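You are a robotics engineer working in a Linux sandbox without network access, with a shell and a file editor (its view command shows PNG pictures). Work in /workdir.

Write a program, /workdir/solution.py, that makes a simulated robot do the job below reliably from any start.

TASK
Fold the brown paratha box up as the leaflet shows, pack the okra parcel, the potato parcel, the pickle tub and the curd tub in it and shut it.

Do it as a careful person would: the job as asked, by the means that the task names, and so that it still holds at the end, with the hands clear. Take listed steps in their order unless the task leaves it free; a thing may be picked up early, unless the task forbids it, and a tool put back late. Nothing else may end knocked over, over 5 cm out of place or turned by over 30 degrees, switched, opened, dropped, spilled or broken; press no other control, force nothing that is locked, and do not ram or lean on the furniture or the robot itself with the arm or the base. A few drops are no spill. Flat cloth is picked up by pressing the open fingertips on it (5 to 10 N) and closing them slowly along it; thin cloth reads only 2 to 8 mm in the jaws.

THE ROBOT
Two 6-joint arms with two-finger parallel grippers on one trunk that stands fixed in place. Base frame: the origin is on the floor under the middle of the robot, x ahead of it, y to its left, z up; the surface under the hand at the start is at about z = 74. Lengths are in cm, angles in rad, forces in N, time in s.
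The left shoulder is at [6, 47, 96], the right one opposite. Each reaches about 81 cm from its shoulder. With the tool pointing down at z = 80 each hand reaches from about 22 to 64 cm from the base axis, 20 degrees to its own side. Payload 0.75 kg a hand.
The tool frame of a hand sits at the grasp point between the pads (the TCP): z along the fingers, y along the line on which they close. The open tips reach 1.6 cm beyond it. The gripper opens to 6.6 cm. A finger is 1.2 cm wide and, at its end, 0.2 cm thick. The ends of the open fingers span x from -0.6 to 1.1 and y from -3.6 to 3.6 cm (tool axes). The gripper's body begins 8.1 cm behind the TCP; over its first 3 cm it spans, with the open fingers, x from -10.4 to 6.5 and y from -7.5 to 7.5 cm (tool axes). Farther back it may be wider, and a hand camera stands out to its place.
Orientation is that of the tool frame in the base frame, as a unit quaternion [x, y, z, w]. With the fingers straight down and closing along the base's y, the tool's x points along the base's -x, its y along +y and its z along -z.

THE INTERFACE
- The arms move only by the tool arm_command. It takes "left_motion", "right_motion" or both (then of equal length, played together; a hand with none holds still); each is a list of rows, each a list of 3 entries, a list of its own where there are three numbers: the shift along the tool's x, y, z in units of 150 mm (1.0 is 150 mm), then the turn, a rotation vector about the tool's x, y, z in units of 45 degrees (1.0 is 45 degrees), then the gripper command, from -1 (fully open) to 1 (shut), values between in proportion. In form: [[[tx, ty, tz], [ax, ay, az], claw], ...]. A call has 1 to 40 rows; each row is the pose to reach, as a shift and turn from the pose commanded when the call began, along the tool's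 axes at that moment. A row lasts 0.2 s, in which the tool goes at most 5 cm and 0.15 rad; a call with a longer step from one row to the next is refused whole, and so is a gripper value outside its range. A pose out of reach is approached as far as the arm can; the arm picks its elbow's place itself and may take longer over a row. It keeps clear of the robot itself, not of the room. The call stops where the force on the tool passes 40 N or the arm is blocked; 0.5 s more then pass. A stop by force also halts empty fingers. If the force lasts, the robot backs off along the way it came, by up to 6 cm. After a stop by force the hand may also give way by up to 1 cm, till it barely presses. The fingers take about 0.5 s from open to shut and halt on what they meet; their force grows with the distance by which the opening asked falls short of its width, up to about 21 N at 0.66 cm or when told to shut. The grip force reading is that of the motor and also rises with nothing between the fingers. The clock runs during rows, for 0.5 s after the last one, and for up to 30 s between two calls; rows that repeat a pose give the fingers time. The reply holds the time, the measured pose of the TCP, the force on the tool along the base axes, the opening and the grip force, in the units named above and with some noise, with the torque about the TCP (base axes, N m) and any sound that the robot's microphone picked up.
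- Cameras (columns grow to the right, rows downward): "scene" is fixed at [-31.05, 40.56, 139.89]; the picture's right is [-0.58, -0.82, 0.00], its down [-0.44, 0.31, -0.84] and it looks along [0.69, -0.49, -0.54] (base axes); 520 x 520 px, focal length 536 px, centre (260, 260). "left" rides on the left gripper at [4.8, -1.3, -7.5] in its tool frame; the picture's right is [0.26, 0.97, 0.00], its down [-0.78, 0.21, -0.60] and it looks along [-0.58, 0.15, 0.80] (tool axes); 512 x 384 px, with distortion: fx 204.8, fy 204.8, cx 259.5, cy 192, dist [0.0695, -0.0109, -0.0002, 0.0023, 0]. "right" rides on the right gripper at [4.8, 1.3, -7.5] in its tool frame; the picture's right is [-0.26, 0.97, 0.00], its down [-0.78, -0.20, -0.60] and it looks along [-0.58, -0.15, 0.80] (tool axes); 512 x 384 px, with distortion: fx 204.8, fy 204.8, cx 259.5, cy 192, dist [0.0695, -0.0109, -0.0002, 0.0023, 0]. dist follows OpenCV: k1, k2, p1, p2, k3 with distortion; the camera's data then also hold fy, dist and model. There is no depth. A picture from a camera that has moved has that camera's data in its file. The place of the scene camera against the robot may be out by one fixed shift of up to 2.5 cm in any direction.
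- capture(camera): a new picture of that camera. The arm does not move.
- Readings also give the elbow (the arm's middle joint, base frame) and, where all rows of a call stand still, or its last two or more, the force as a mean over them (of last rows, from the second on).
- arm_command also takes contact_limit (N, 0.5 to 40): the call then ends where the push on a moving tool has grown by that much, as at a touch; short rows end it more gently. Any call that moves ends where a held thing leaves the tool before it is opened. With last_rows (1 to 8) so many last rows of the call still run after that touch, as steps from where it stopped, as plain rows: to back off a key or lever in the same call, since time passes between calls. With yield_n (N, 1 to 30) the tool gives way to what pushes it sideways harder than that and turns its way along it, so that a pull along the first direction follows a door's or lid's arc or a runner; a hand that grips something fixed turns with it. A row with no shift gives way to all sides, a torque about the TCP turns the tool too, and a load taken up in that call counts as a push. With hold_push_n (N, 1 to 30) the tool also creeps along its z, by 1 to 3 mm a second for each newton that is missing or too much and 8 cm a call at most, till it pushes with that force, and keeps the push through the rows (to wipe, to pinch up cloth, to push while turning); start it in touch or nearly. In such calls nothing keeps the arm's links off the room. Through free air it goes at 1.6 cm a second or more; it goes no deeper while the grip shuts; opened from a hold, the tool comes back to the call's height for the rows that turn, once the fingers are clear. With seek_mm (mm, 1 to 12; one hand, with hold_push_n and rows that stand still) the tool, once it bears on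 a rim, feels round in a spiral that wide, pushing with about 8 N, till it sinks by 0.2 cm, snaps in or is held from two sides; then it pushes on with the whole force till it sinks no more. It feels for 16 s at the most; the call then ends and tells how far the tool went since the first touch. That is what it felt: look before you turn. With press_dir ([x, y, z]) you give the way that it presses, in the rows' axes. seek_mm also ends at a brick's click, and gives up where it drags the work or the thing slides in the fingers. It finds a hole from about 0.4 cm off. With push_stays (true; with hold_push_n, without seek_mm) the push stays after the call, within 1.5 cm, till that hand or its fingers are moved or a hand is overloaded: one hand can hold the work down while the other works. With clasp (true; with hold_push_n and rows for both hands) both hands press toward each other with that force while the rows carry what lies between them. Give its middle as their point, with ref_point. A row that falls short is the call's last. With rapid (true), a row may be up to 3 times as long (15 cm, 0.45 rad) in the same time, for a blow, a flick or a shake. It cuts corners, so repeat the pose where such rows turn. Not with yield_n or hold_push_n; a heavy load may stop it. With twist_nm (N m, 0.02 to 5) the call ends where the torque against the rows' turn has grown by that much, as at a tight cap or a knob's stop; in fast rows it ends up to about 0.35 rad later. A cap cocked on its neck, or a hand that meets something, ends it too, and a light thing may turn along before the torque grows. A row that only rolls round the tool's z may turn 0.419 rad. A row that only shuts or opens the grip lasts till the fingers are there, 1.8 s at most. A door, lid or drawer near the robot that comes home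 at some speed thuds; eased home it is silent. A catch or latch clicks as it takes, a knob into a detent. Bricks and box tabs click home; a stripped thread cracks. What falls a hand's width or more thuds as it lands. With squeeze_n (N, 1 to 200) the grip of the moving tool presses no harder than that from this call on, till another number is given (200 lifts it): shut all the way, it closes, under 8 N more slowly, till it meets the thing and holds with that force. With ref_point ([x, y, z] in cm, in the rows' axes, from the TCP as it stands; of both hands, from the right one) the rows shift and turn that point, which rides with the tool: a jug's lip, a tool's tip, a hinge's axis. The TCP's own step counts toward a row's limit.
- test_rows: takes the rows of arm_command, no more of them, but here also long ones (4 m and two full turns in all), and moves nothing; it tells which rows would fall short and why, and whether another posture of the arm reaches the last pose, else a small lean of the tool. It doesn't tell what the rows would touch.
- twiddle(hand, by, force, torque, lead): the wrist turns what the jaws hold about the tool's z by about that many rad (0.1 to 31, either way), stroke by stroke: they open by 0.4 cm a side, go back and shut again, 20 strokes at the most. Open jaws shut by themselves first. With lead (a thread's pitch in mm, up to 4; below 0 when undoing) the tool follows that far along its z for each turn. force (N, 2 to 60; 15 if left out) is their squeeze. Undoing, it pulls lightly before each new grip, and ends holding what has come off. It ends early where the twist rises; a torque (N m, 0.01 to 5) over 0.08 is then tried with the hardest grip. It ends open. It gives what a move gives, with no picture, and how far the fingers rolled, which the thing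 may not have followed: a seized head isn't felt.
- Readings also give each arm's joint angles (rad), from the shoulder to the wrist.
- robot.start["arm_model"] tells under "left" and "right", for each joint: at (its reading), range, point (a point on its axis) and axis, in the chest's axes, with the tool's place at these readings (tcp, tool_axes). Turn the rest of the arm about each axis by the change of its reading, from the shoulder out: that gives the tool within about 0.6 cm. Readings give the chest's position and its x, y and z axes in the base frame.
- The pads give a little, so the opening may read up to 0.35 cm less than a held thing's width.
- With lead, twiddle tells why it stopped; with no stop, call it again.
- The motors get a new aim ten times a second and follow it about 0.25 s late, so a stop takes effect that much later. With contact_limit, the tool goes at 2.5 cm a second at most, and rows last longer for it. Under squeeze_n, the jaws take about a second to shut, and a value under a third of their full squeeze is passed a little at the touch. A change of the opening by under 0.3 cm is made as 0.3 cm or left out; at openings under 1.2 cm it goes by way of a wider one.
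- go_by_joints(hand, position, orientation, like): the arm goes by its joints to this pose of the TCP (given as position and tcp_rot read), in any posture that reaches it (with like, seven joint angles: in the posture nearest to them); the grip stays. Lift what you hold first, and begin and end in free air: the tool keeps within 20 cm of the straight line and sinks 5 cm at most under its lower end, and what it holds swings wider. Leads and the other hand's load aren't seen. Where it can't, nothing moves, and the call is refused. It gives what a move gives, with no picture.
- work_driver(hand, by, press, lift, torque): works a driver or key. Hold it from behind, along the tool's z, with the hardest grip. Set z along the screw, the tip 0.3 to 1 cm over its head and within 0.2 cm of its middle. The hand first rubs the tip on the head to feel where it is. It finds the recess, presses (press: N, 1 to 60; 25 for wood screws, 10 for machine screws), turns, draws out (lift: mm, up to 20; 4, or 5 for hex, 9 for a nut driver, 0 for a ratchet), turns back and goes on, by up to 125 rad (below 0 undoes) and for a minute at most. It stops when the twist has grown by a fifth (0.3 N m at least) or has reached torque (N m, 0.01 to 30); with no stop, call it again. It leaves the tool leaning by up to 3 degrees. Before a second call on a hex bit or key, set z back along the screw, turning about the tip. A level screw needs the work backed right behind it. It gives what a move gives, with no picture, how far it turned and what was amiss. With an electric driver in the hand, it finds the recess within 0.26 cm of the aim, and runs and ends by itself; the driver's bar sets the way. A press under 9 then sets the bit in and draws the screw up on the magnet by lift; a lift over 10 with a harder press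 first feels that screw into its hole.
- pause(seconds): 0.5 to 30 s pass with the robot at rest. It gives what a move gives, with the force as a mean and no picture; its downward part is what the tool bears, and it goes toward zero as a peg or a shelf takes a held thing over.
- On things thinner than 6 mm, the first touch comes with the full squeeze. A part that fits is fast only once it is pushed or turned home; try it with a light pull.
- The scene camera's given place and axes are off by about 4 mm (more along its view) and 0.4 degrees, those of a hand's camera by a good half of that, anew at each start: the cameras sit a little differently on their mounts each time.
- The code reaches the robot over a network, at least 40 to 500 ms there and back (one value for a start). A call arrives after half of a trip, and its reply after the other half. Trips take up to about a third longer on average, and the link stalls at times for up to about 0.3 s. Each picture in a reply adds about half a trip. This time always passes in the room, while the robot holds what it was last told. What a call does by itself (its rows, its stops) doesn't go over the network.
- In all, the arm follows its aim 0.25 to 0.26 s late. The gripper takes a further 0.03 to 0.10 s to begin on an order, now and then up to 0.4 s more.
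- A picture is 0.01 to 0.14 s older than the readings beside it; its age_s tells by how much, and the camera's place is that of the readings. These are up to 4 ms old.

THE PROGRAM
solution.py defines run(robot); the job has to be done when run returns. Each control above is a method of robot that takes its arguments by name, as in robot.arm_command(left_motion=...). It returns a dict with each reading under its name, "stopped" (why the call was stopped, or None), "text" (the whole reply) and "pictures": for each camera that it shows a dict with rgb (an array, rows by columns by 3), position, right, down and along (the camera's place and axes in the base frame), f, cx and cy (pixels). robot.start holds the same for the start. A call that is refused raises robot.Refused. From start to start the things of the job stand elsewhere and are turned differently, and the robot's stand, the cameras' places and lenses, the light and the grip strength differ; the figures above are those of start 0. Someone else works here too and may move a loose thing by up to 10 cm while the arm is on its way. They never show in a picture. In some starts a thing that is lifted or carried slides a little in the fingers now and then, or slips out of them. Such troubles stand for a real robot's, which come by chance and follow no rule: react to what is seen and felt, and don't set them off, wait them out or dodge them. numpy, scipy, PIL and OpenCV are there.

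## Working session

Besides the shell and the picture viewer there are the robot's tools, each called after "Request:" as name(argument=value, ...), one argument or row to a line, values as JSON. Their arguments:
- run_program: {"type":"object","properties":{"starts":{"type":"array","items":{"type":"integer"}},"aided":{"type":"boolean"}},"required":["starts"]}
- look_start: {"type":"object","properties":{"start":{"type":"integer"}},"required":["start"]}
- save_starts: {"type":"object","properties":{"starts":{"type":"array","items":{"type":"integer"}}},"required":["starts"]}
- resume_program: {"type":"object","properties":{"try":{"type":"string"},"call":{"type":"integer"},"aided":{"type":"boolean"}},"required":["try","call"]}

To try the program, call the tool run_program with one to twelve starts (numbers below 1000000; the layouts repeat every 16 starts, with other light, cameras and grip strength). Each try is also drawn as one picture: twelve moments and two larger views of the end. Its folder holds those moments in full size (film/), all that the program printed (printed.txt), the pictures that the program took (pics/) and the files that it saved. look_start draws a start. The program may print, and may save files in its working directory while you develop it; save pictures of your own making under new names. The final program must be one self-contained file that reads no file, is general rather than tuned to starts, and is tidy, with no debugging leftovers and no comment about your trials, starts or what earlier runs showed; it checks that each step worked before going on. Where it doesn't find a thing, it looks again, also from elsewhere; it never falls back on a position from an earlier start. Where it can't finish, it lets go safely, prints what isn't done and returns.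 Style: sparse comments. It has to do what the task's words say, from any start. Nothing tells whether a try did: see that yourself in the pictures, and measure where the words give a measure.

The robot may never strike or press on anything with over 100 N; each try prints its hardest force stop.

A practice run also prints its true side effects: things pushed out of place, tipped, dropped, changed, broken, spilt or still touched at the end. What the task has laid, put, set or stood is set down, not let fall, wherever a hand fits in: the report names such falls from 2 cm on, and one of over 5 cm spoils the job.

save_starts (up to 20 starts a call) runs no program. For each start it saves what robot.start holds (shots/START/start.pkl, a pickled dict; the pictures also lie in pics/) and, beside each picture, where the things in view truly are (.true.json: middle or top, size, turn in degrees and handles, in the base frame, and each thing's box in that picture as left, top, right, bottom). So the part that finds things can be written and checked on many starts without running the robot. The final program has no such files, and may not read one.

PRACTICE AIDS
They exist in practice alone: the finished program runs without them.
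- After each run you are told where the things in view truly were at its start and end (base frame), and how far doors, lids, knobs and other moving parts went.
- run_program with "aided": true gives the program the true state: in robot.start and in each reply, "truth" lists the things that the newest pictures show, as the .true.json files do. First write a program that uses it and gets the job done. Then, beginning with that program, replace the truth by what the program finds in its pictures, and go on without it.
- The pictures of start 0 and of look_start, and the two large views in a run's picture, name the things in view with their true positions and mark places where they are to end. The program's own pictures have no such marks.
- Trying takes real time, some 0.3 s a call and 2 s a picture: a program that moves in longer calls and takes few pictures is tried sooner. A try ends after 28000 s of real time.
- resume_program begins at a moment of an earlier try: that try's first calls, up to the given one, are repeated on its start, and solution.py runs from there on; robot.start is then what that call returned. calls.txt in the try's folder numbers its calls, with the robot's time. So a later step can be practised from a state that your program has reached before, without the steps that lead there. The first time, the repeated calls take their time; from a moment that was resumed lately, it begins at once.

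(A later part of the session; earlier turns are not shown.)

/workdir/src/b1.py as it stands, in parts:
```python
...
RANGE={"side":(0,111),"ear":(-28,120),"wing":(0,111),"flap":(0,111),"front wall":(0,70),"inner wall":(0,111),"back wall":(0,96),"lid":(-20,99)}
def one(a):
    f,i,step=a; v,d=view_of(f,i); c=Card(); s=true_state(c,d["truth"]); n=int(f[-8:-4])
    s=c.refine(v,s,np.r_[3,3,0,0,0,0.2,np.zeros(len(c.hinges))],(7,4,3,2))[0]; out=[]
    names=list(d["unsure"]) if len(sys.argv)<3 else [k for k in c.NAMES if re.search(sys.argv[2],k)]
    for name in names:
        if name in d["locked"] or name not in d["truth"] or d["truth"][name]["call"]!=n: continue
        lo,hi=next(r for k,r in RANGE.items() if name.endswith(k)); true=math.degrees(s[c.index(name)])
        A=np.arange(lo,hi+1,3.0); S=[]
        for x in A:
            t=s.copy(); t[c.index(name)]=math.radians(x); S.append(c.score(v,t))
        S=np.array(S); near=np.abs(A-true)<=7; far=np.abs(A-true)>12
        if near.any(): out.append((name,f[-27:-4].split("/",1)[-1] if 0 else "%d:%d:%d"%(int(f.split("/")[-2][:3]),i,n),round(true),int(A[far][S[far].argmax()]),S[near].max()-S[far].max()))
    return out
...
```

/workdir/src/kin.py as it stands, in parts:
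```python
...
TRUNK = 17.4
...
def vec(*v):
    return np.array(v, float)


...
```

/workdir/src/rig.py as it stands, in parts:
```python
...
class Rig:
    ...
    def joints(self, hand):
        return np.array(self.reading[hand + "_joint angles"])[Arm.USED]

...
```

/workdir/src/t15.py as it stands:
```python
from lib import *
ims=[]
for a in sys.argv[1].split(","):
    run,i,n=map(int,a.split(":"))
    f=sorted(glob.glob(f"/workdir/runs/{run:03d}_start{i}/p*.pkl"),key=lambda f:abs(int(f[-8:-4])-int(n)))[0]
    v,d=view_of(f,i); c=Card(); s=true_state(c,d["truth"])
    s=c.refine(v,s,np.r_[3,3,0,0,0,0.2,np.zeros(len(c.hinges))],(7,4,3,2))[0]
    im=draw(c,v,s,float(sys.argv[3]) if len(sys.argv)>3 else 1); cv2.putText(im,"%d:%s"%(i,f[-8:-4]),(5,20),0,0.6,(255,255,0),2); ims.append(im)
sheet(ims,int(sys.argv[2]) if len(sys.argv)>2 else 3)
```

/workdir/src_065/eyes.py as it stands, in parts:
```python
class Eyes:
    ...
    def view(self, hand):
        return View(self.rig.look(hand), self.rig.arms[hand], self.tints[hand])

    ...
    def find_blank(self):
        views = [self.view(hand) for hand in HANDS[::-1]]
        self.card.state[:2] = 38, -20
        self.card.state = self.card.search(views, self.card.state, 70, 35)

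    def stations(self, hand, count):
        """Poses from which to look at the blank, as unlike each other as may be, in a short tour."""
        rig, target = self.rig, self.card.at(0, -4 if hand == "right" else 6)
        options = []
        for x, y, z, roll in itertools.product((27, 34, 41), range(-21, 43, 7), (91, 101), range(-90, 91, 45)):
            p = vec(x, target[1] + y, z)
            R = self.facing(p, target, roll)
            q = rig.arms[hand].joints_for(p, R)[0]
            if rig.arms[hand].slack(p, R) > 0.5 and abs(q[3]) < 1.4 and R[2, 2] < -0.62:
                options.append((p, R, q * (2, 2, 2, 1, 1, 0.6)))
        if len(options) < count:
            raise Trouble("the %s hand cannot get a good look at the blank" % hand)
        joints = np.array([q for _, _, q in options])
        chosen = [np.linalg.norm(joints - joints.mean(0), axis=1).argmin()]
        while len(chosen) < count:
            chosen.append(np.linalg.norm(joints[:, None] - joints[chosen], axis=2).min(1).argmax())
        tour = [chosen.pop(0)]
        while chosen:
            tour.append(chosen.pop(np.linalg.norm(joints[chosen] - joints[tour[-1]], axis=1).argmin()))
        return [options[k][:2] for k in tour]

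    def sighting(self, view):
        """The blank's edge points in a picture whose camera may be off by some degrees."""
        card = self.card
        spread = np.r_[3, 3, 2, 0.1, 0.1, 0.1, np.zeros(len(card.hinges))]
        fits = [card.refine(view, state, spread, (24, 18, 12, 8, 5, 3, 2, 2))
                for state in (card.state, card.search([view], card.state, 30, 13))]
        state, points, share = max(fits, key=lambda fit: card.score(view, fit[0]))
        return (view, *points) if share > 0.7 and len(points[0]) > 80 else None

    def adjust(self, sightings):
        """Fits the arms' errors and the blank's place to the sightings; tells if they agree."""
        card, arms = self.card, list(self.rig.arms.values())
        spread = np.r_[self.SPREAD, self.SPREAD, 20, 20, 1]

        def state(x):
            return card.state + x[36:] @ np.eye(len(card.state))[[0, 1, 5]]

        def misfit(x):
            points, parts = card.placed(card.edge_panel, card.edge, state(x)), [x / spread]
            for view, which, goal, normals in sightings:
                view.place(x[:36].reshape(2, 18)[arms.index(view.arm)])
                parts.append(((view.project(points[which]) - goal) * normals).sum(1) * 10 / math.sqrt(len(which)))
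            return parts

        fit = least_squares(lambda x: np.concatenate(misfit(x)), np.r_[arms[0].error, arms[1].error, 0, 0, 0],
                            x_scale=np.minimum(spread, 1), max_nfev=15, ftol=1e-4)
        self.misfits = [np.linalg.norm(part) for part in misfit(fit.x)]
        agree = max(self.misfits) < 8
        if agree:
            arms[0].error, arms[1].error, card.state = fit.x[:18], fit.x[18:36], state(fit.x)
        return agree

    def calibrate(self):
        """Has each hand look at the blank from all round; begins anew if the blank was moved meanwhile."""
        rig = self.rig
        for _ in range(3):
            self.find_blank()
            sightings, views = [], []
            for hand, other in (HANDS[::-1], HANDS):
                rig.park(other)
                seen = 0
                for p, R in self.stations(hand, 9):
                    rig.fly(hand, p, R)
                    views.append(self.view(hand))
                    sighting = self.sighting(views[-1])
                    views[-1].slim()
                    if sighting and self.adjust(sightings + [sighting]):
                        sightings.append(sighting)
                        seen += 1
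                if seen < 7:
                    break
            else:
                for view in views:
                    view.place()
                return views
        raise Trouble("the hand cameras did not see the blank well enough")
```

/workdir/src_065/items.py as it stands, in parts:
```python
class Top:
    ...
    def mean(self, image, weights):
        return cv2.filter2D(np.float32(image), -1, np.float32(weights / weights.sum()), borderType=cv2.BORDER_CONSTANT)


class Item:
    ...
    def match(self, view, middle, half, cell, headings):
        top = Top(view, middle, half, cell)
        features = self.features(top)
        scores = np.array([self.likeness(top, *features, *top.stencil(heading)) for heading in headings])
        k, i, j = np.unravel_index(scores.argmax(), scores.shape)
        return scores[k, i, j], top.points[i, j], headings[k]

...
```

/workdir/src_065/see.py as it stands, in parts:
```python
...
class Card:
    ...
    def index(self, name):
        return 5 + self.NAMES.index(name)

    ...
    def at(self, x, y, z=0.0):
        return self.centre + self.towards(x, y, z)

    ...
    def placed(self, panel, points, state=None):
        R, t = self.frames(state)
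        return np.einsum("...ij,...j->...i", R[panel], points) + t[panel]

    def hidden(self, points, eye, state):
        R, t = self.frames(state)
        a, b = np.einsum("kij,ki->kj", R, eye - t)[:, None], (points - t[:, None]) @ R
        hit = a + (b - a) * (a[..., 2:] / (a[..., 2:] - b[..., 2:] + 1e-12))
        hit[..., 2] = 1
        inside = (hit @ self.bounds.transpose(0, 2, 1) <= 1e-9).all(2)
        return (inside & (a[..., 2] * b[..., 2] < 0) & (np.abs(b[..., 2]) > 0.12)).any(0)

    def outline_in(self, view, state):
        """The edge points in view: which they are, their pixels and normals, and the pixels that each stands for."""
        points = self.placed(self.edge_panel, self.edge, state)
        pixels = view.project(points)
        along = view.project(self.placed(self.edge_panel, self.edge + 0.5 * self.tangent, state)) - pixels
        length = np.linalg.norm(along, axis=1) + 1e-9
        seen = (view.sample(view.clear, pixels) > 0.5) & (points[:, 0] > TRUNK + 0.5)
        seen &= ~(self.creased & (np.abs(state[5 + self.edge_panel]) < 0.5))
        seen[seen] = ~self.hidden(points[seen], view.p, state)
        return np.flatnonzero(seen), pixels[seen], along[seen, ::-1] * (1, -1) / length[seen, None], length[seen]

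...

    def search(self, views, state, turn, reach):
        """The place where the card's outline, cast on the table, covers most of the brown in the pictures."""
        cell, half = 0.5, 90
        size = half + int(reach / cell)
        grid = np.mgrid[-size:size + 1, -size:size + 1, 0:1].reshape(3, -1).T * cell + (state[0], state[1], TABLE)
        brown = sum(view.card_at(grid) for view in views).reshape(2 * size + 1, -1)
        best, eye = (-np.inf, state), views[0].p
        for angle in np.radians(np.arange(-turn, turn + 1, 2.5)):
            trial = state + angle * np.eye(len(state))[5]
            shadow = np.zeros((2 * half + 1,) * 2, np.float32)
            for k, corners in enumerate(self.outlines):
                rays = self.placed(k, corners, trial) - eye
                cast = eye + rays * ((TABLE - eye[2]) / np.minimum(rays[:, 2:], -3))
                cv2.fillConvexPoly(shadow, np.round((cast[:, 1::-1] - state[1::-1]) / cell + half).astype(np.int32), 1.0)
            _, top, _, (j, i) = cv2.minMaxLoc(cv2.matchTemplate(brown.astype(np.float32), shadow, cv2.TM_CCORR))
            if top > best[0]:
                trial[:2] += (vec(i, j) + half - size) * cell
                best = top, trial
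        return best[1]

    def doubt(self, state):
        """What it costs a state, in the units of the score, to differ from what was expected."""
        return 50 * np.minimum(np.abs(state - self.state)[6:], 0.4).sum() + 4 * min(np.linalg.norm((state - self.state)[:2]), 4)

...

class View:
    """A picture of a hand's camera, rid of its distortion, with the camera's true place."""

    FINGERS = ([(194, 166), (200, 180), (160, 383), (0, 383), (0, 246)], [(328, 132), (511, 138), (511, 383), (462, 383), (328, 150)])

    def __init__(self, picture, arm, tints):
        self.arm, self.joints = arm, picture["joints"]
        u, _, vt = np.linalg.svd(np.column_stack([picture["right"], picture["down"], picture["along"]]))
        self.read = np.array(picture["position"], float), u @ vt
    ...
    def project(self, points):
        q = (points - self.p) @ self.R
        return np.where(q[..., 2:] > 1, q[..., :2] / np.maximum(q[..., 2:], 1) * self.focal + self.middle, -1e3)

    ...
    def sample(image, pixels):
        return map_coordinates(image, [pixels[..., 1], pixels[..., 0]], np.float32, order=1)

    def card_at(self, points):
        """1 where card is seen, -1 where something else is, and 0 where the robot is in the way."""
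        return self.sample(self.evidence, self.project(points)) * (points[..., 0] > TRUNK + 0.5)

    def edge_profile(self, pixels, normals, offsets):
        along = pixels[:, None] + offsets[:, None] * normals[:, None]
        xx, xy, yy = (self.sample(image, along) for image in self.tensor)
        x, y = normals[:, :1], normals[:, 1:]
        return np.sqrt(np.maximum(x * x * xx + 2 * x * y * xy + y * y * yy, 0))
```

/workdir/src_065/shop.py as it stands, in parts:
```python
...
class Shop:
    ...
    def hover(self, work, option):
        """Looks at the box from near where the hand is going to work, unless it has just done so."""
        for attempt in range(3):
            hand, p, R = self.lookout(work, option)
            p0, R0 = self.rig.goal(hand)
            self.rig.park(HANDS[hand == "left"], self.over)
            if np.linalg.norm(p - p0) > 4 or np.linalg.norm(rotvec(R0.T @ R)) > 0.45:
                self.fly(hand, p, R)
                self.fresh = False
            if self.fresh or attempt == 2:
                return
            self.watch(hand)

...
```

```bash
cd /workdir/src; python3 - <<'EOF'
s=open('see.py').read()
a=s.index("    def outline_in(self"); b=s.index("    def search(self")
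s=s[:a]+'''    def outline_in(self, view, state, least=0.5):
        """The edge points in view, with those of creases bent by `least`: which they are, their pixels and normals,
        and the pixels that each stands for."""
        points = self.placed(self.edge_panel, self.edge, state)
        pixels = view.project(points)
        along = view.project(self.placed(self.edge_panel, self.edge + 0.5 * self.tangent, state)) - pixels
        length = np.linalg.norm(along, axis=1) + 1e-9
        seen = (view.sample(view.clear, pixels) > 0.5) & (points[:, 0] > TRUNK + 0.5)
        seen &= ~(self.creased & (np.abs(state[5 + self.edge_panel]) < least))
        seen[seen] = ~self.hidden(points[seen], view.p, state)
        return np.flatnonzero(seen), pixels[seen], along[seen, ::-1] * (1, -1) / length[seen, None], length[seen]

    def score(self, view, state):
        """How well a state explains the picture: edges where it has them, and card where its faces are."""
        which, pixels, normals, length = self.outline_in(view, state, 0)
        edge = view.edge_profile(pixels, normals, vec(-1.2, 0, 1.2)).max(1)
        edge = edge ** 2 / (edge ** 2 + 0.04 ** 2)
        bent = np.where(self.creased[which], np.clip(3 * np.abs(state[5 + self.edge_panel[which]]) - 0.5, 0, 1), 1)
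        crowd = np.zeros(np.add(view.clear.shape, 2) // 2, np.float32)
        np.add.at(crowd, tuple(np.round(pixels[:, ::-1].T / 2).astype(int)), length * bent)
        length = length / np.maximum(view.sample(cv2.GaussianBlur(crowd, (7, 7), 1.2), pixels / 2) / np.maximum(length, 6) / 0.11, 1)
        gain = bent * (edge - np.where(self.creased[which], C1, 0.4)) + (1 - bent) * np.minimum(C0 - edge, 0)
        return gain @ length + 4 * np.minimum(view.card_at(self.placed(self.face_panel, self.face, state)), 0).sum()

    def matches(self, view, state, window):
        """The picture's edges near those of the box: the points, where they are seen, the normals and the weights."""
        which, pixels, normals, _ = self.outline_in(view, state)
        offsets = np.linspace(-window, window, int(4 * window) + 1)
        profile = view.edge_profile(pixels, normals, offsets)
        best = (profile / (1 + (offsets / window) ** 2)).argmax(1)
        strength = profile[np.arange(len(best)), best]
        found = (strength > 0.03) & (best > 0) & (best < len(offsets) - 1)
        return which, pixels + offsets[best, None] * normals, normals, found * np.minimum(strength / 0.08, 1)

    def misfit(self, view, state, which, goal, normals):
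        return ((view.project(self.placed(self.edge_panel[which], self.edge[which], state)) - goal) * normals).sum(1)

    def refine(self, views, state, spread, windows, first=None):
        """Draws the edges onto those of the pictures; `spread` tells how far each part of the state may be off `first`.
        Also gives the points found in the last picture, and their share."""
        free, first = np.flatnonzero(spread), state if first is None else first
        for window in windows:
            matches = [self.matches(view, state, window) for view in views]
            error, *moved = [np.concatenate([self.misfit(view, state + d, *match[:3]) for view, match in zip(views, matches)])
                             for d in [0, *1e-4 * np.eye(len(state))[free]]]
            slopes, scale = (moved - error).T / 1e-4, max(0.7, window / 4)
            prior, step = (4 * scale / spread[free]) ** 2, np.zeros(len(free))
            for k in range(6):
                weight = np.concatenate([match[3] for match in matches]) / (1 + ((error + slopes @ step) / scale / (1 + 2 / 2 ** k)) ** 2)
                step = -np.linalg.solve(slopes.T * weight @ slopes + np.diag(prior), slopes.T * weight @ error + prior * (state - first)[free])
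            state = state.copy()
            state[free] += step
        *points, weight = matches[-1]
        good = (np.abs(self.misfit(views[-1], state, *points)) < 1.2) & (weight > 0)
        return state, [part[good] for part in points], good.sum() / max(len(good), 1)

'''+s[b:]
a=s.index("    def doubt(self"); b=s.index("class View:")
s=s[:a]+'''    def merit(self, views, state):
        """The score of a state, less what it costs to differ from what was expected."""
        doubt = 35 * np.minimum(np.abs(state - self.state)[6:], 0.4).sum() + 4 * min(np.linalg.norm((state - self.state)[:2]), 4)
        return sum(self.score(view, state) for view in views) - doubt

    def scan(self, views, state, name, low, high):
        trials = np.tile(state, (len(range(low, high + 1, 4)) + 1, 1))
        trials[1:, self.index(name)] = np.radians(range(low, high + 1, 4))
        return max(trials, key=lambda trial: self.merit(views, trial))

    def track(self, views, unsure):
        """Updates the state from pictures; `unsure` gives the range of each hinge that has been worked on.
        Returns the share of the edges in the last picture that were found."""
        spread = np.r_[3, 3, 0, 0, 0, 0.2, np.full(len(self.hinges), 0.03)]
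        spread[[self.index(name) for name in self.locked]] = 0
        spread[[self.index(name) for name in unsure]] = 0.12
        results = []
        for windows in ((7, 5), (20, 14, 9, 5), None):
            if not windows and max(result[:2] for result in results)[1] > 0.93:
                break
            state = self.state if windows else self.search(views[-1:], self.state, 30, 13)
            state = self.refine(views, state, spread * (np.arange(len(spread)) < 6), windows or (14, 9, 5))[0]
            if any(np.abs(state - result[3]).max() < 0.1 for result in results):
                continue
            start = state
            for _ in range(2 if unsure else 1):
                for name, (low, high) in unsure.items():
                    state = self.scan(views, state, name, low, high)
                first = np.where(np.abs(state - self.state) < 0.2, self.state, state)
                state, _, share = self.refine(views, state, spread, (7, 4, 3, 2), first)
            results.append((self.merit(views, state), share, state, start))
        _, share, self.state, _ = max(results, key=lambda result: result[0])
        return share


'''+s[b:]
open('see.py','w').write(s)
s=open('eyes.py').read()
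s=s.replace("card.refine(view, state","card.refine([view], state")
s=s.replace('''            points, parts = card.placed(card.edge_panel, card.edge, state(x)), [x / spread]
''','''            points, parts = card.placed(card.edge_panel, card.edge, state(x)), [x / spread]
''')
s=s.replace("agree = max(self.misfits) < 8","agree = self.misfits[0] < 7.5 and max(self.misfits) < 12")
s=s.replace("def stations(self, hand, count):","def stations(self, hand, count, variant):")
s=s.replace("chosen = [np.linalg.norm(joints - joints.mean(0), axis=1).argmin()]","chosen = [np.linalg.norm(joints - joints.mean(0), axis=1).argsort()[4 * variant]]")
s=s.replace('''        for _ in range(3):
            self.find_blank()''','''        for attempt in range(3):
            for arm in rig.arms.values():
                arm.error = np.zeros(18)
            self.find_blank()''')
s=s.replace("self.stations(hand, 9)","self.stations(hand, 9, attempt)")
open('eyes.py','w').write(s)
EOF
sed -i 's/c.refine(v,/c.refine([v],/' b1.py b2.py t15.py; sed -i 's/^def one(a):/C0,C1=map(float,os.environ.get("C","0.4,0.4").split(",")); import lib; lib.C0,lib.C1=C0,C1\ndef one(a):/' b1.py
for c in 0.4,0.4 0.5,0.3 0.6,0.4 1,0.3; do echo $c; C=$c N=0 OMP_NUM_THREADS=1 python3 b1.py 1 | tr '\n' ';'; echo; done
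```

```text
0.4,0.4
side 177 wrong 7 weak 24 median 45 ;front ear 44 wrong 7 weak 7 median 19 ;back ear 77 wrong 1 weak 17 median 25 ;inner wall 55 wrong 7 weak 5 median 25 ;front wall 71 wrong 0 weak 18 median 145 ;lid wing 73 wrong 2 weak 17 median 11 ;lid flap 40 wrong 1 weak 12 median 16 ;back wall 51 wrong 2 weak 3 median 340 ;lid 18 wrong 0 weak 0 median 150 ;41 s;
0.5,0.3
side 177 wrong 5 weak 20 median 44 ;front ear 44 wrong 6 weak 4 median 19 ;back ear 77 wrong 1 weak 17 median 26 ;inner wall 55 wrong 7 weak 3 median 25 ;front wall 71 wrong 0 weak 18 median 143 ;lid wing 73 wrong 3 weak 32 median 8 ;lid flap 40 wrong 1 weak 13 median 14 ;back wall 51 wrong 2 weak 3 median 334 ;lid 18 wrong 0 weak 0 median 150 ;45 s;
0.6,0.4
side 177 wrong 6 weak 27 median 47 ;front ear 44 wrong 6 weak 4 median 21 ;back ear 77 wrong 1 weak 17 median 26 ;inner wall 55 wrong 7 weak 5 median 29 ;front wall 71 wrong 0 weak 15 median 144 ;lid wing 73 wrong 3 weak 19 median 11 ;lid flap 40 wrong 1 weak 12 median 15 ;back wall 51 wrong 2 weak 3 median 346 ;lid 18 wrong 0 weak 0 median 150 ;41 s;
1,0.3
side 177 wrong 5 weak 20 median 44 ;front ear 44 wrong 4 weak 6 median 25 ;back ear 77 wrong 1 weak 17 median 26 ;inner wall 55 wrong 0 weak 3 median 25 ;front wall 71 wrong 0 weak 15 median 143 ;lid wing 73 wrong 3 weak 33 median 8 ;lid flap 40 wrong 1 weak 13 median 14 ;back wall 51 wrong 2 weak 3 median 345 ;lid 18 wrong 0 weak 0 median 150 ;39 s;
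```

```bash
cd /workdir/src; wc -l *.py | head -80; cat kin.py rig.py
```

```text
    16 b0.py
    27 b1.py
    15 b2.py
    13 c1.py
    15 cks.py
   150 dbg.py
   103 eyes.py
     8 f1.py
     9 f2.py
    28 f3.py
    29 f4.py
    28 f5.py
    23 f6.py
    23 folds.py
   111 items.py
    56 job.py
   165 kin.py
    21 lg.py
    38 lib.py
   241 pack.py
    16 ph.py
   162 rig.py
    33 room.py
   301 see.py
   271 shop.py
    20 t1.py
    34 t10.py
    74 t11.py
     7 t12.py
     8 t13.py
     9 t14.py
     9 t15.py
    23 t16.py
    12 t2.py
    26 t3.py
    21 t4.py
    13 t5.py
    23 t6.py
    25 t7.py
    25 t8.py
    10 t9.py
   387 works.py
  2628 total
import copy
import itertools
import math
import re

import cv2
import numpy as np
from scipy.ndimage import distance_transform_edt, map_coordinates
from scipy.optimize import least_squares
from scipy.spatial.transform import Rotation

cv2.setNumThreads(1)

HANDS = ("left", "right")
UP = np.array([0.0, 0.0, 1.0])
TABLE = 74.0
TRUNK = 17.4
FULL_GAP = 6.6


def vec(*v):
    return np.array(v, float)


def unit(v):
    v = np.asarray(v, float)
    return v / np.linalg.norm(v)


def rot(v):
    return cv2.Rodrigues(np.asarray(v, float).reshape(3, 1))[0]


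def rotvec(R):
    return Rotation.from_matrix(R).as_rotvec()


def rot_about(k, a):
    i, j = (k + 1) % 3, (k + 2) % 3
    R, c, s = np.zeros(np.shape(a) + (3, 3)), np.cos(a), np.sin(a)
    R[..., i, i], R[..., j, j], R[..., j, i], R[..., i, j], R[..., k, k] = c, c, s, -s, 1
    return R


def rot_y(a):
    return rot_about(1, a)


def rot_z(a):
    return rot_about(2, a)


def polar(degrees):
    return vec(math.cos(math.radians(degrees)), math.sin(math.radians(degrees)))


def wrap(a):
    return (a + math.pi) % (2 * math.pi) - math.pi


def axes(z, y):
    """Tool orientation with the fingers along z, closing as nearly as possible along y."""
    z = unit(z)
    y = unit(np.asarray(y, float) - z * np.dot(y, z))
    return np.column_stack([np.cross(y, z), y, z])


DOWN = axes(-UP, (0, 1, 0))


class Arm:
    """Kinematics of one arm; `error` holds joint offsets, base turn and shift, camera turn and shift."""

    USED = [0, 1, 3, 4, 5, 6]
    STIFFNESS = np.array([7000.0, 24000.0, 20000.0, 12000.0, 16000.0, 3000.0])
    BODY = np.array([(x, y, z) for x, y in ((-10.4, 0), (6.5, 0), (2.5, 7.5), (2.5, -7.5), (-2.5, 7.5), (-2.5, -7.5))
                     for z in (-8.1, -12)])

    def __init__(self, hand, start):
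        model = start["arm_model"][hand]
        points = np.array(model["point"])
        self.sign = -1.0 if hand == "left" else 1.0
        self.shoulder = points[1] + np.round(start["chest position"], 1)
        self.upper = np.linalg.norm(points[3] - points[1])
        self.fore = np.linalg.norm(points[5] - points[3])
        self.hand = np.linalg.norm(np.array(model["tcp"]) - points[5])
        elbow = points[3] - points[1]
        heading = self.sign * model["at"][0]
        reach = elbow[0] * math.cos(heading) + elbow[1] * math.sin(heading)
        self.crank = math.atan2(reach, elbow[2]) - model["at"][1]
        self.range = np.array(model["range"])[self.USED]
        self.error = np.zeros(18)

    def forward(self, q):
        turn = rot_z(self.sign * q[0])
        elbow = self.shoulder + turn @ rot_y(q[1] + self.crank)[:, 2] * self.upper
        fore = turn @ rot_y(q[1] + q[2])
        R = fore @ rot_z(self.sign * q[3]) @ rot_y(q[4]) @ rot_z(self.sign * q[5])
        return elbow + fore[:, 2] * self.fore + R[:, 2] * self.hand, R

    def inverse(self, p, R, near=None):
        """Joint angles with the elbow up, and the reach that is left over."""
        d = p - R[..., 2] * self.hand - self.shoulder
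        heading, slope = np.arctan2(d[..., 1], d[..., 0]), np.arctan2(np.hypot(d[..., 0], d[..., 1]), d[..., 2])
        spare = self.upper + self.fore - np.linalg.norm(d, axis=-1)
        far = self.upper + self.fore - np.maximum(spare, 0.15)
        inner = [np.arccos(np.clip((a * a + far * far - b * b) / (2 * a * far), -1, 1))
                 for a, b in ((self.upper, self.fore), (self.fore, self.upper))]
        lift, fore = slope - inner[0] - self.crank, slope + inner[1]
        W = (rot_z(heading) @ rot_y(fore)).swapaxes(-1, -2) @ R
        roll, spin = np.arctan2(W[..., 1, 2], W[..., 0, 2]), np.arctan2(W[..., 2, 1], -W[..., 2, 0])
        bend = np.arccos(np.clip(W[..., 2, 2], -1, 1))
        q = np.stack([self.sign * heading, lift, fore - lift, self.sign * roll, bend, self.sign * spin], -1)
        if near is not None:
            flipped = np.r_[q[:3], q[3] + math.pi, -bend, q[5] + math.pi]
            q = min((near + wrap(o - near) for o in (q, flipped)), key=lambda o: np.abs(o - near).sum())
        return q, spare

    def give(self, q, force, at):
        """How far the soft joints must be driven past q to push with this force at a point of the tool."""
        p, R = self.forward(q)
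        moved = [self.forward(q + d) for d in 1e-5 * np.eye(6)]
        return np.array([force @ (p1 - p + (R1 - R) @ at) for p1, R1 in moved]) / 1e-5 / self.STIFFNESS

    def droop(self, q):
        """How far the joints must be driven past q to bear the weight of the arm, and to overcome their friction."""
        fore = rot_y(q[1] + q[2])
        hand = fore @ rot_z(self.sign * q[3]) @ rot_y(q[4]) * self.hand
        out = vec(self.upper * math.sin(q[1] + self.crank), self.fore * fore[0, 2], hand[0, 2])
        weight = vec(0, -out @ (0.24, 0.5, 0.15), -out @ (0, 0.18, 0.15), 0, 0.27 * hand[2, 0], 0)
        return weight / 1e3, vec(3.2, max(0.72 * abs(weight[1]) - 1.8, 5), 6.2, 2.8, 2.8, 2.3) / 1e3

    def true_pose(self, q, error=None):
        e = self.error if error is None else error
        p, R = self.forward(q + e[:6])
        base = rot(e[6:9])
        return self.shoulder + base @ (p - self.shoulder) + e[9:12], base @ R

    def joints_for(self, p, R, near=None):
        e = self.error
        base = rot(e[6:9])
        q, spare = self.inverse(self.shoulder + (p - e[9:12] - self.shoulder) @ base, base.T @ R,
                                None if near is None else near + e[:6])
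        return q - e[:6], spare

    def off_trunk(self, p, R):
        return p[..., 0] + (R[..., 0, :] @ self.BODY.T).min(-1) - TRUNK - 0.8

    def slack(self, p, R):
        """By about how many cm a pose is clear of the limits of the arm; takes arrays of poses too."""
        q, spare = self.joints_for(p, R)
        limits = 14 * np.minimum(q - self.range[:, 0], self.range[:, 1] - q).min(-1) - 0.2
        wrist = 12 * np.minimum(q[..., 4] - 0.3, 2.0 - np.abs(q[..., 3]))
        return np.minimum.reduce([spare - 0.3, limits, wrist, self.off_trunk(p, R)])

    def corrected(self, q, p, R, error=None):
        """The true place of a frame on the gripper that reads as (p, R) at joint angles q."""
        p0, R0 = self.forward(q)
        p1, R1 = self.true_pose(q, error)
        return p1 + R1 @ R0.T @ (p - p0), R1 @ R0.T @ R

    def camera(self, q, p, R, error=None):
        e = self.error if error is None else error
        p, R = self.corrected(q, p, R, e)
        return p + R @ e[15:18], R @ rot(e[12:15])


class Trouble(Exception):
    """A step of the job did not work."""


class Rig:
    """Moves the hands along paths given as true poses in the base frame."""

    LEVER = np.array([45.0, 45.0, 35.0, 15.0, 25.0, 8.0])

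    def __init__(self, robot):
        self.robot = robot
        self.reading, self.clicks = robot.start, 0
        self.arms = {hand: Arm(hand, robot.start) for hand in HANDS}
        self.opening = {hand: self.gap(hand) for hand in HANDS}
        self.aim, self.target, self.lead, self.load, self.sag = {}, {}, {}, {}, {}
        for hand in HANDS:
            self.give_up(hand)
            p, R = self.aim[hand]
            if np.linalg.norm(rotvec(R.T @ DOWN)) < 0.05:
                self.aim[hand] = p + 0.7 * UP, DOWN

    def give_up(self, hand):
        """The robot has dropped its aim and holds the hand where it is."""
        self.aim[hand], self.target[hand] = self.read_pose(hand), self.joints(hand)
        self.lead[hand] = -self.arms[hand].droop(self.target[hand])[0]
        self.load[hand], self.sag[hand] = np.zeros((2, 6))

    def joints(self, hand):
        return np.array(self.reading[hand + "_joint angles"])[Arm.USED]

    def read_pose(self, hand):
        return np.array(self.reading[hand + "_position"]), self.arms[hand].forward(self.joints(hand))[1]

    def pose(self, hand):
        return self.arms[hand].corrected(self.joints(hand), *self.read_pose(hand))

    def goal(self, hand):
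        return self.arms[hand].true_pose(self.target[hand])

    def gap(self, hand):
        return self.reading[hand + "_finger_gap"]

    def squeeze(self, hand):
        return self.reading[hand + "_finger_force"]

    def force(self, hand):
        return np.array(self.reading[hand + "_ft_force"])

    def look(self, camera):
        picture = dict(self.robot.capture(camera=camera)["pictures"][camera])
        picture["camera"] = camera
        if camera in HANDS:
            picture["joints"], picture["gap"] = self.joints(camera), self.gap(camera)
        return picture

    def last(self, hand, rows):
        return rows[-1] if rows else (self.target[hand], self.opening[hand], self.load[hand])

    def rows(self, hand, ways, step=3.5, turn=0.09, push=None, at=(0.4, 0, 1.55), after=()):
        """Joint angles, openings and loads, row by row, through (position, orientation[, opening]) waypoints."""
        arm, (q, gap, load), out = self.arms[hand], self.last(hand, after), list(after)
        p, R = arm.true_pose(q)
        for number, way in enumerate(ways):
            p1, R1 = np.asarray(way[0], float), way[1]
            gap1 = way[2] if len(way) > 2 else gap
            w = rotvec(R.T @ R1)
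            n = max(1, math.ceil(max(np.linalg.norm(p1 - p) / step, np.linalg.norm(w) / turn) - 1e-6))
            for k in range(1, n + 1):
                q = arm.joints_for(p + (p1 - p) * k / n, R @ rot(w * k / n), q)[0]
                wanted = np.zeros(6) if push is None else arm.give(q, push, np.asarray(at, float))
                load = load + (wanted - load) / (1 if number else n - k + 1)
                out.append((q, gap + (gap1 - gap) * k / n, load))
            p, R, gap = p1, R1, gap1
        return out

    def play(self, hand, rows, carrying=False, **options):
        """Sends rows, led a little to make up for the joints' friction; tells if they all ran."""
        arm = self.arms[hand]
        while rows:
            (p0, R0), motion, passed = self.aim[hand], [], []
            p, R = p0, R0
            for number, (q, gap, load) in enumerate(rows):
                weight, friction = arm.droop(q)
                lead = np.clip(self.lead[hand] + 6 * (q - self.target[hand]), -friction, friction)
                p1, R1 = arm.forward(q + weight + load + lead + self.sag[hand])
                w = rotvec(R.T @ R1)
                n = 1 + int(max(np.linalg.norm(p1 - p) / 4.9, np.linalg.norm(w) / 0.145))
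                if len(motion) + n > 40:
                    break
                claw = 1.0 if gap <= 0 else float(np.clip((3.3 - gap) / 3.39, -1, 1))
                for s in np.arange(1, n + 1) / n:
                    motion.append([(R0.T @ (p + s * (p1 - p) - p0) / 15).tolist(),
                                   (rotvec(R0.T @ R @ rot(s * w)) * 4 / math.pi).tolist(), claw])
                    passed.append(number + 1)
                p, R = self.aim[hand] = p1, R1
                self.target[hand], self.opening[hand], self.load[hand], self.lead[hand] = q, gap, load, lead
            self.reading = self.robot.arm_command(**{hand + "_motion": motion}, **options)
            self.clicks += "".join(re.findall(r"heard:.*", self.reading["text"])).count("click")
            let_go = re.search(r"stopped in row (\d+).*held thing left", self.reading["text"])
            if let_go and not carrying:
                self.aim[hand] = self.read_pose(hand)
                rows = rows[passed[int(let_go[1]) - 1] - 1:]
            elif self.reading["stopped"] or hand + " hand out of reach" in self.reading["text"]:
                self.give_up(hand)
                return False
            else:
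                rows = rows[passed[-1]:]
        return True

    def move(self, hand, *ways, step=3.5, turn=0.09, push=None, at=(0.4, 0, 1.55), **options):
        return self.play(hand, self.rows(hand, ways, step, turn, push, at), **options)

    def grip(self, hand, gap, **options):
        return self.play(hand, [(self.target[hand], gap, self.load[hand])] * 3, **options)

    def go(self, hand, *ways, within=0.15, **options):
        """A move through free air that works off what friction and sag leave between the hand and its target."""
        if not self.move(hand, *ways, **options):
            return False
        for _ in range(4):
            p, R = self.pose(hand)
            if np.linalg.norm(p - ways[-1][0]) + 8 * np.linalg.norm(rotvec(R.T @ ways[-1][1])) < 2 * within:
                break
            lack = self.target[hand] - self.joints(hand)
            lack = np.clip(lack, -0.03, 0.03) * (np.abs(lack) > 0.4 * within / self.LEVER)
            full = 0.85 * np.sign(lack) * self.arms[hand].droop(self.target[hand])[1]
            led = self.lead[hand] * full >= 0.8 * full ** 2
            self.lead[hand] = np.where(led, self.lead[hand], full)
            self.sag[hand] = np.clip(self.sag[hand] + led * lack, -0.035, 0.035)
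            if not self.play(hand, [(self.target[hand], self.opening[hand], self.load[hand])]):
                return False
        return True

    def joint_rows(self, hand, p, R, gap, after=()):
        """A way through free air by the joints, which keeps the wrist from winding up; never lower than its ends."""
        arm, q0, rows = self.arms[hand], self.last(hand, after)[0], list(after)
        q1 = arm.joints_for(np.asarray(p, float), R)[0]
        poses = [arm.forward(q0 + s * (q1 - q0)) for s in np.linspace(0, 1, 21)]
        n = math.ceil(20 * max(max(np.linalg.norm(b[0] - a[0]) / 4.2, np.linalg.norm(rotvec(a[1].T @ b[1])) / 0.12)
                               for a, b in zip(poses, poses[1:])) + 1e-6)
        low = min(poses[0][0][2], poses[-1][0][2])
        near = min(arm.off_trunk(*poses[0]), arm.off_trunk(*poses[-1]), 1)
        for k in range(1, n + 1):
            q = q0 + k / n * (q1 - q0)
            p, R = arm.forward(q)
            aside = np.maximum(vec(near - arm.off_trunk(p, R), 0, low - p[2]), 0)
            rows.append((arm.inverse(p + aside, R, q)[0], gap, np.zeros(6)))
        return rows

    def fly(self, hand, p, R, gap=FULL_GAP, over=0.0, **options):
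        """Rises to the height `over`, travels and comes down again."""
        p0, R0 = self.goal(hand)
        self.sag[hand] = 0.6 * self.sag[hand]
        rows = self.rows(hand, [(vec(*p0[:2], over), R0)] if p0[2] < over - 0.5 else [])
        rows = self.joint_rows(hand, vec(*p[:2], max(over, p[2])), R, gap, rows)
        return self.play(hand, self.rows(hand, [(p, R)] if p[2] < over else [], after=rows), **options)

    def park(self, hand, over=0.0):
        place = vec(30, 38 if hand == "left" else -52, 102)
        return np.linalg.norm(self.goal(hand)[0] - place) < 2 or self.fly(hand, place, DOWN, over=over)
```

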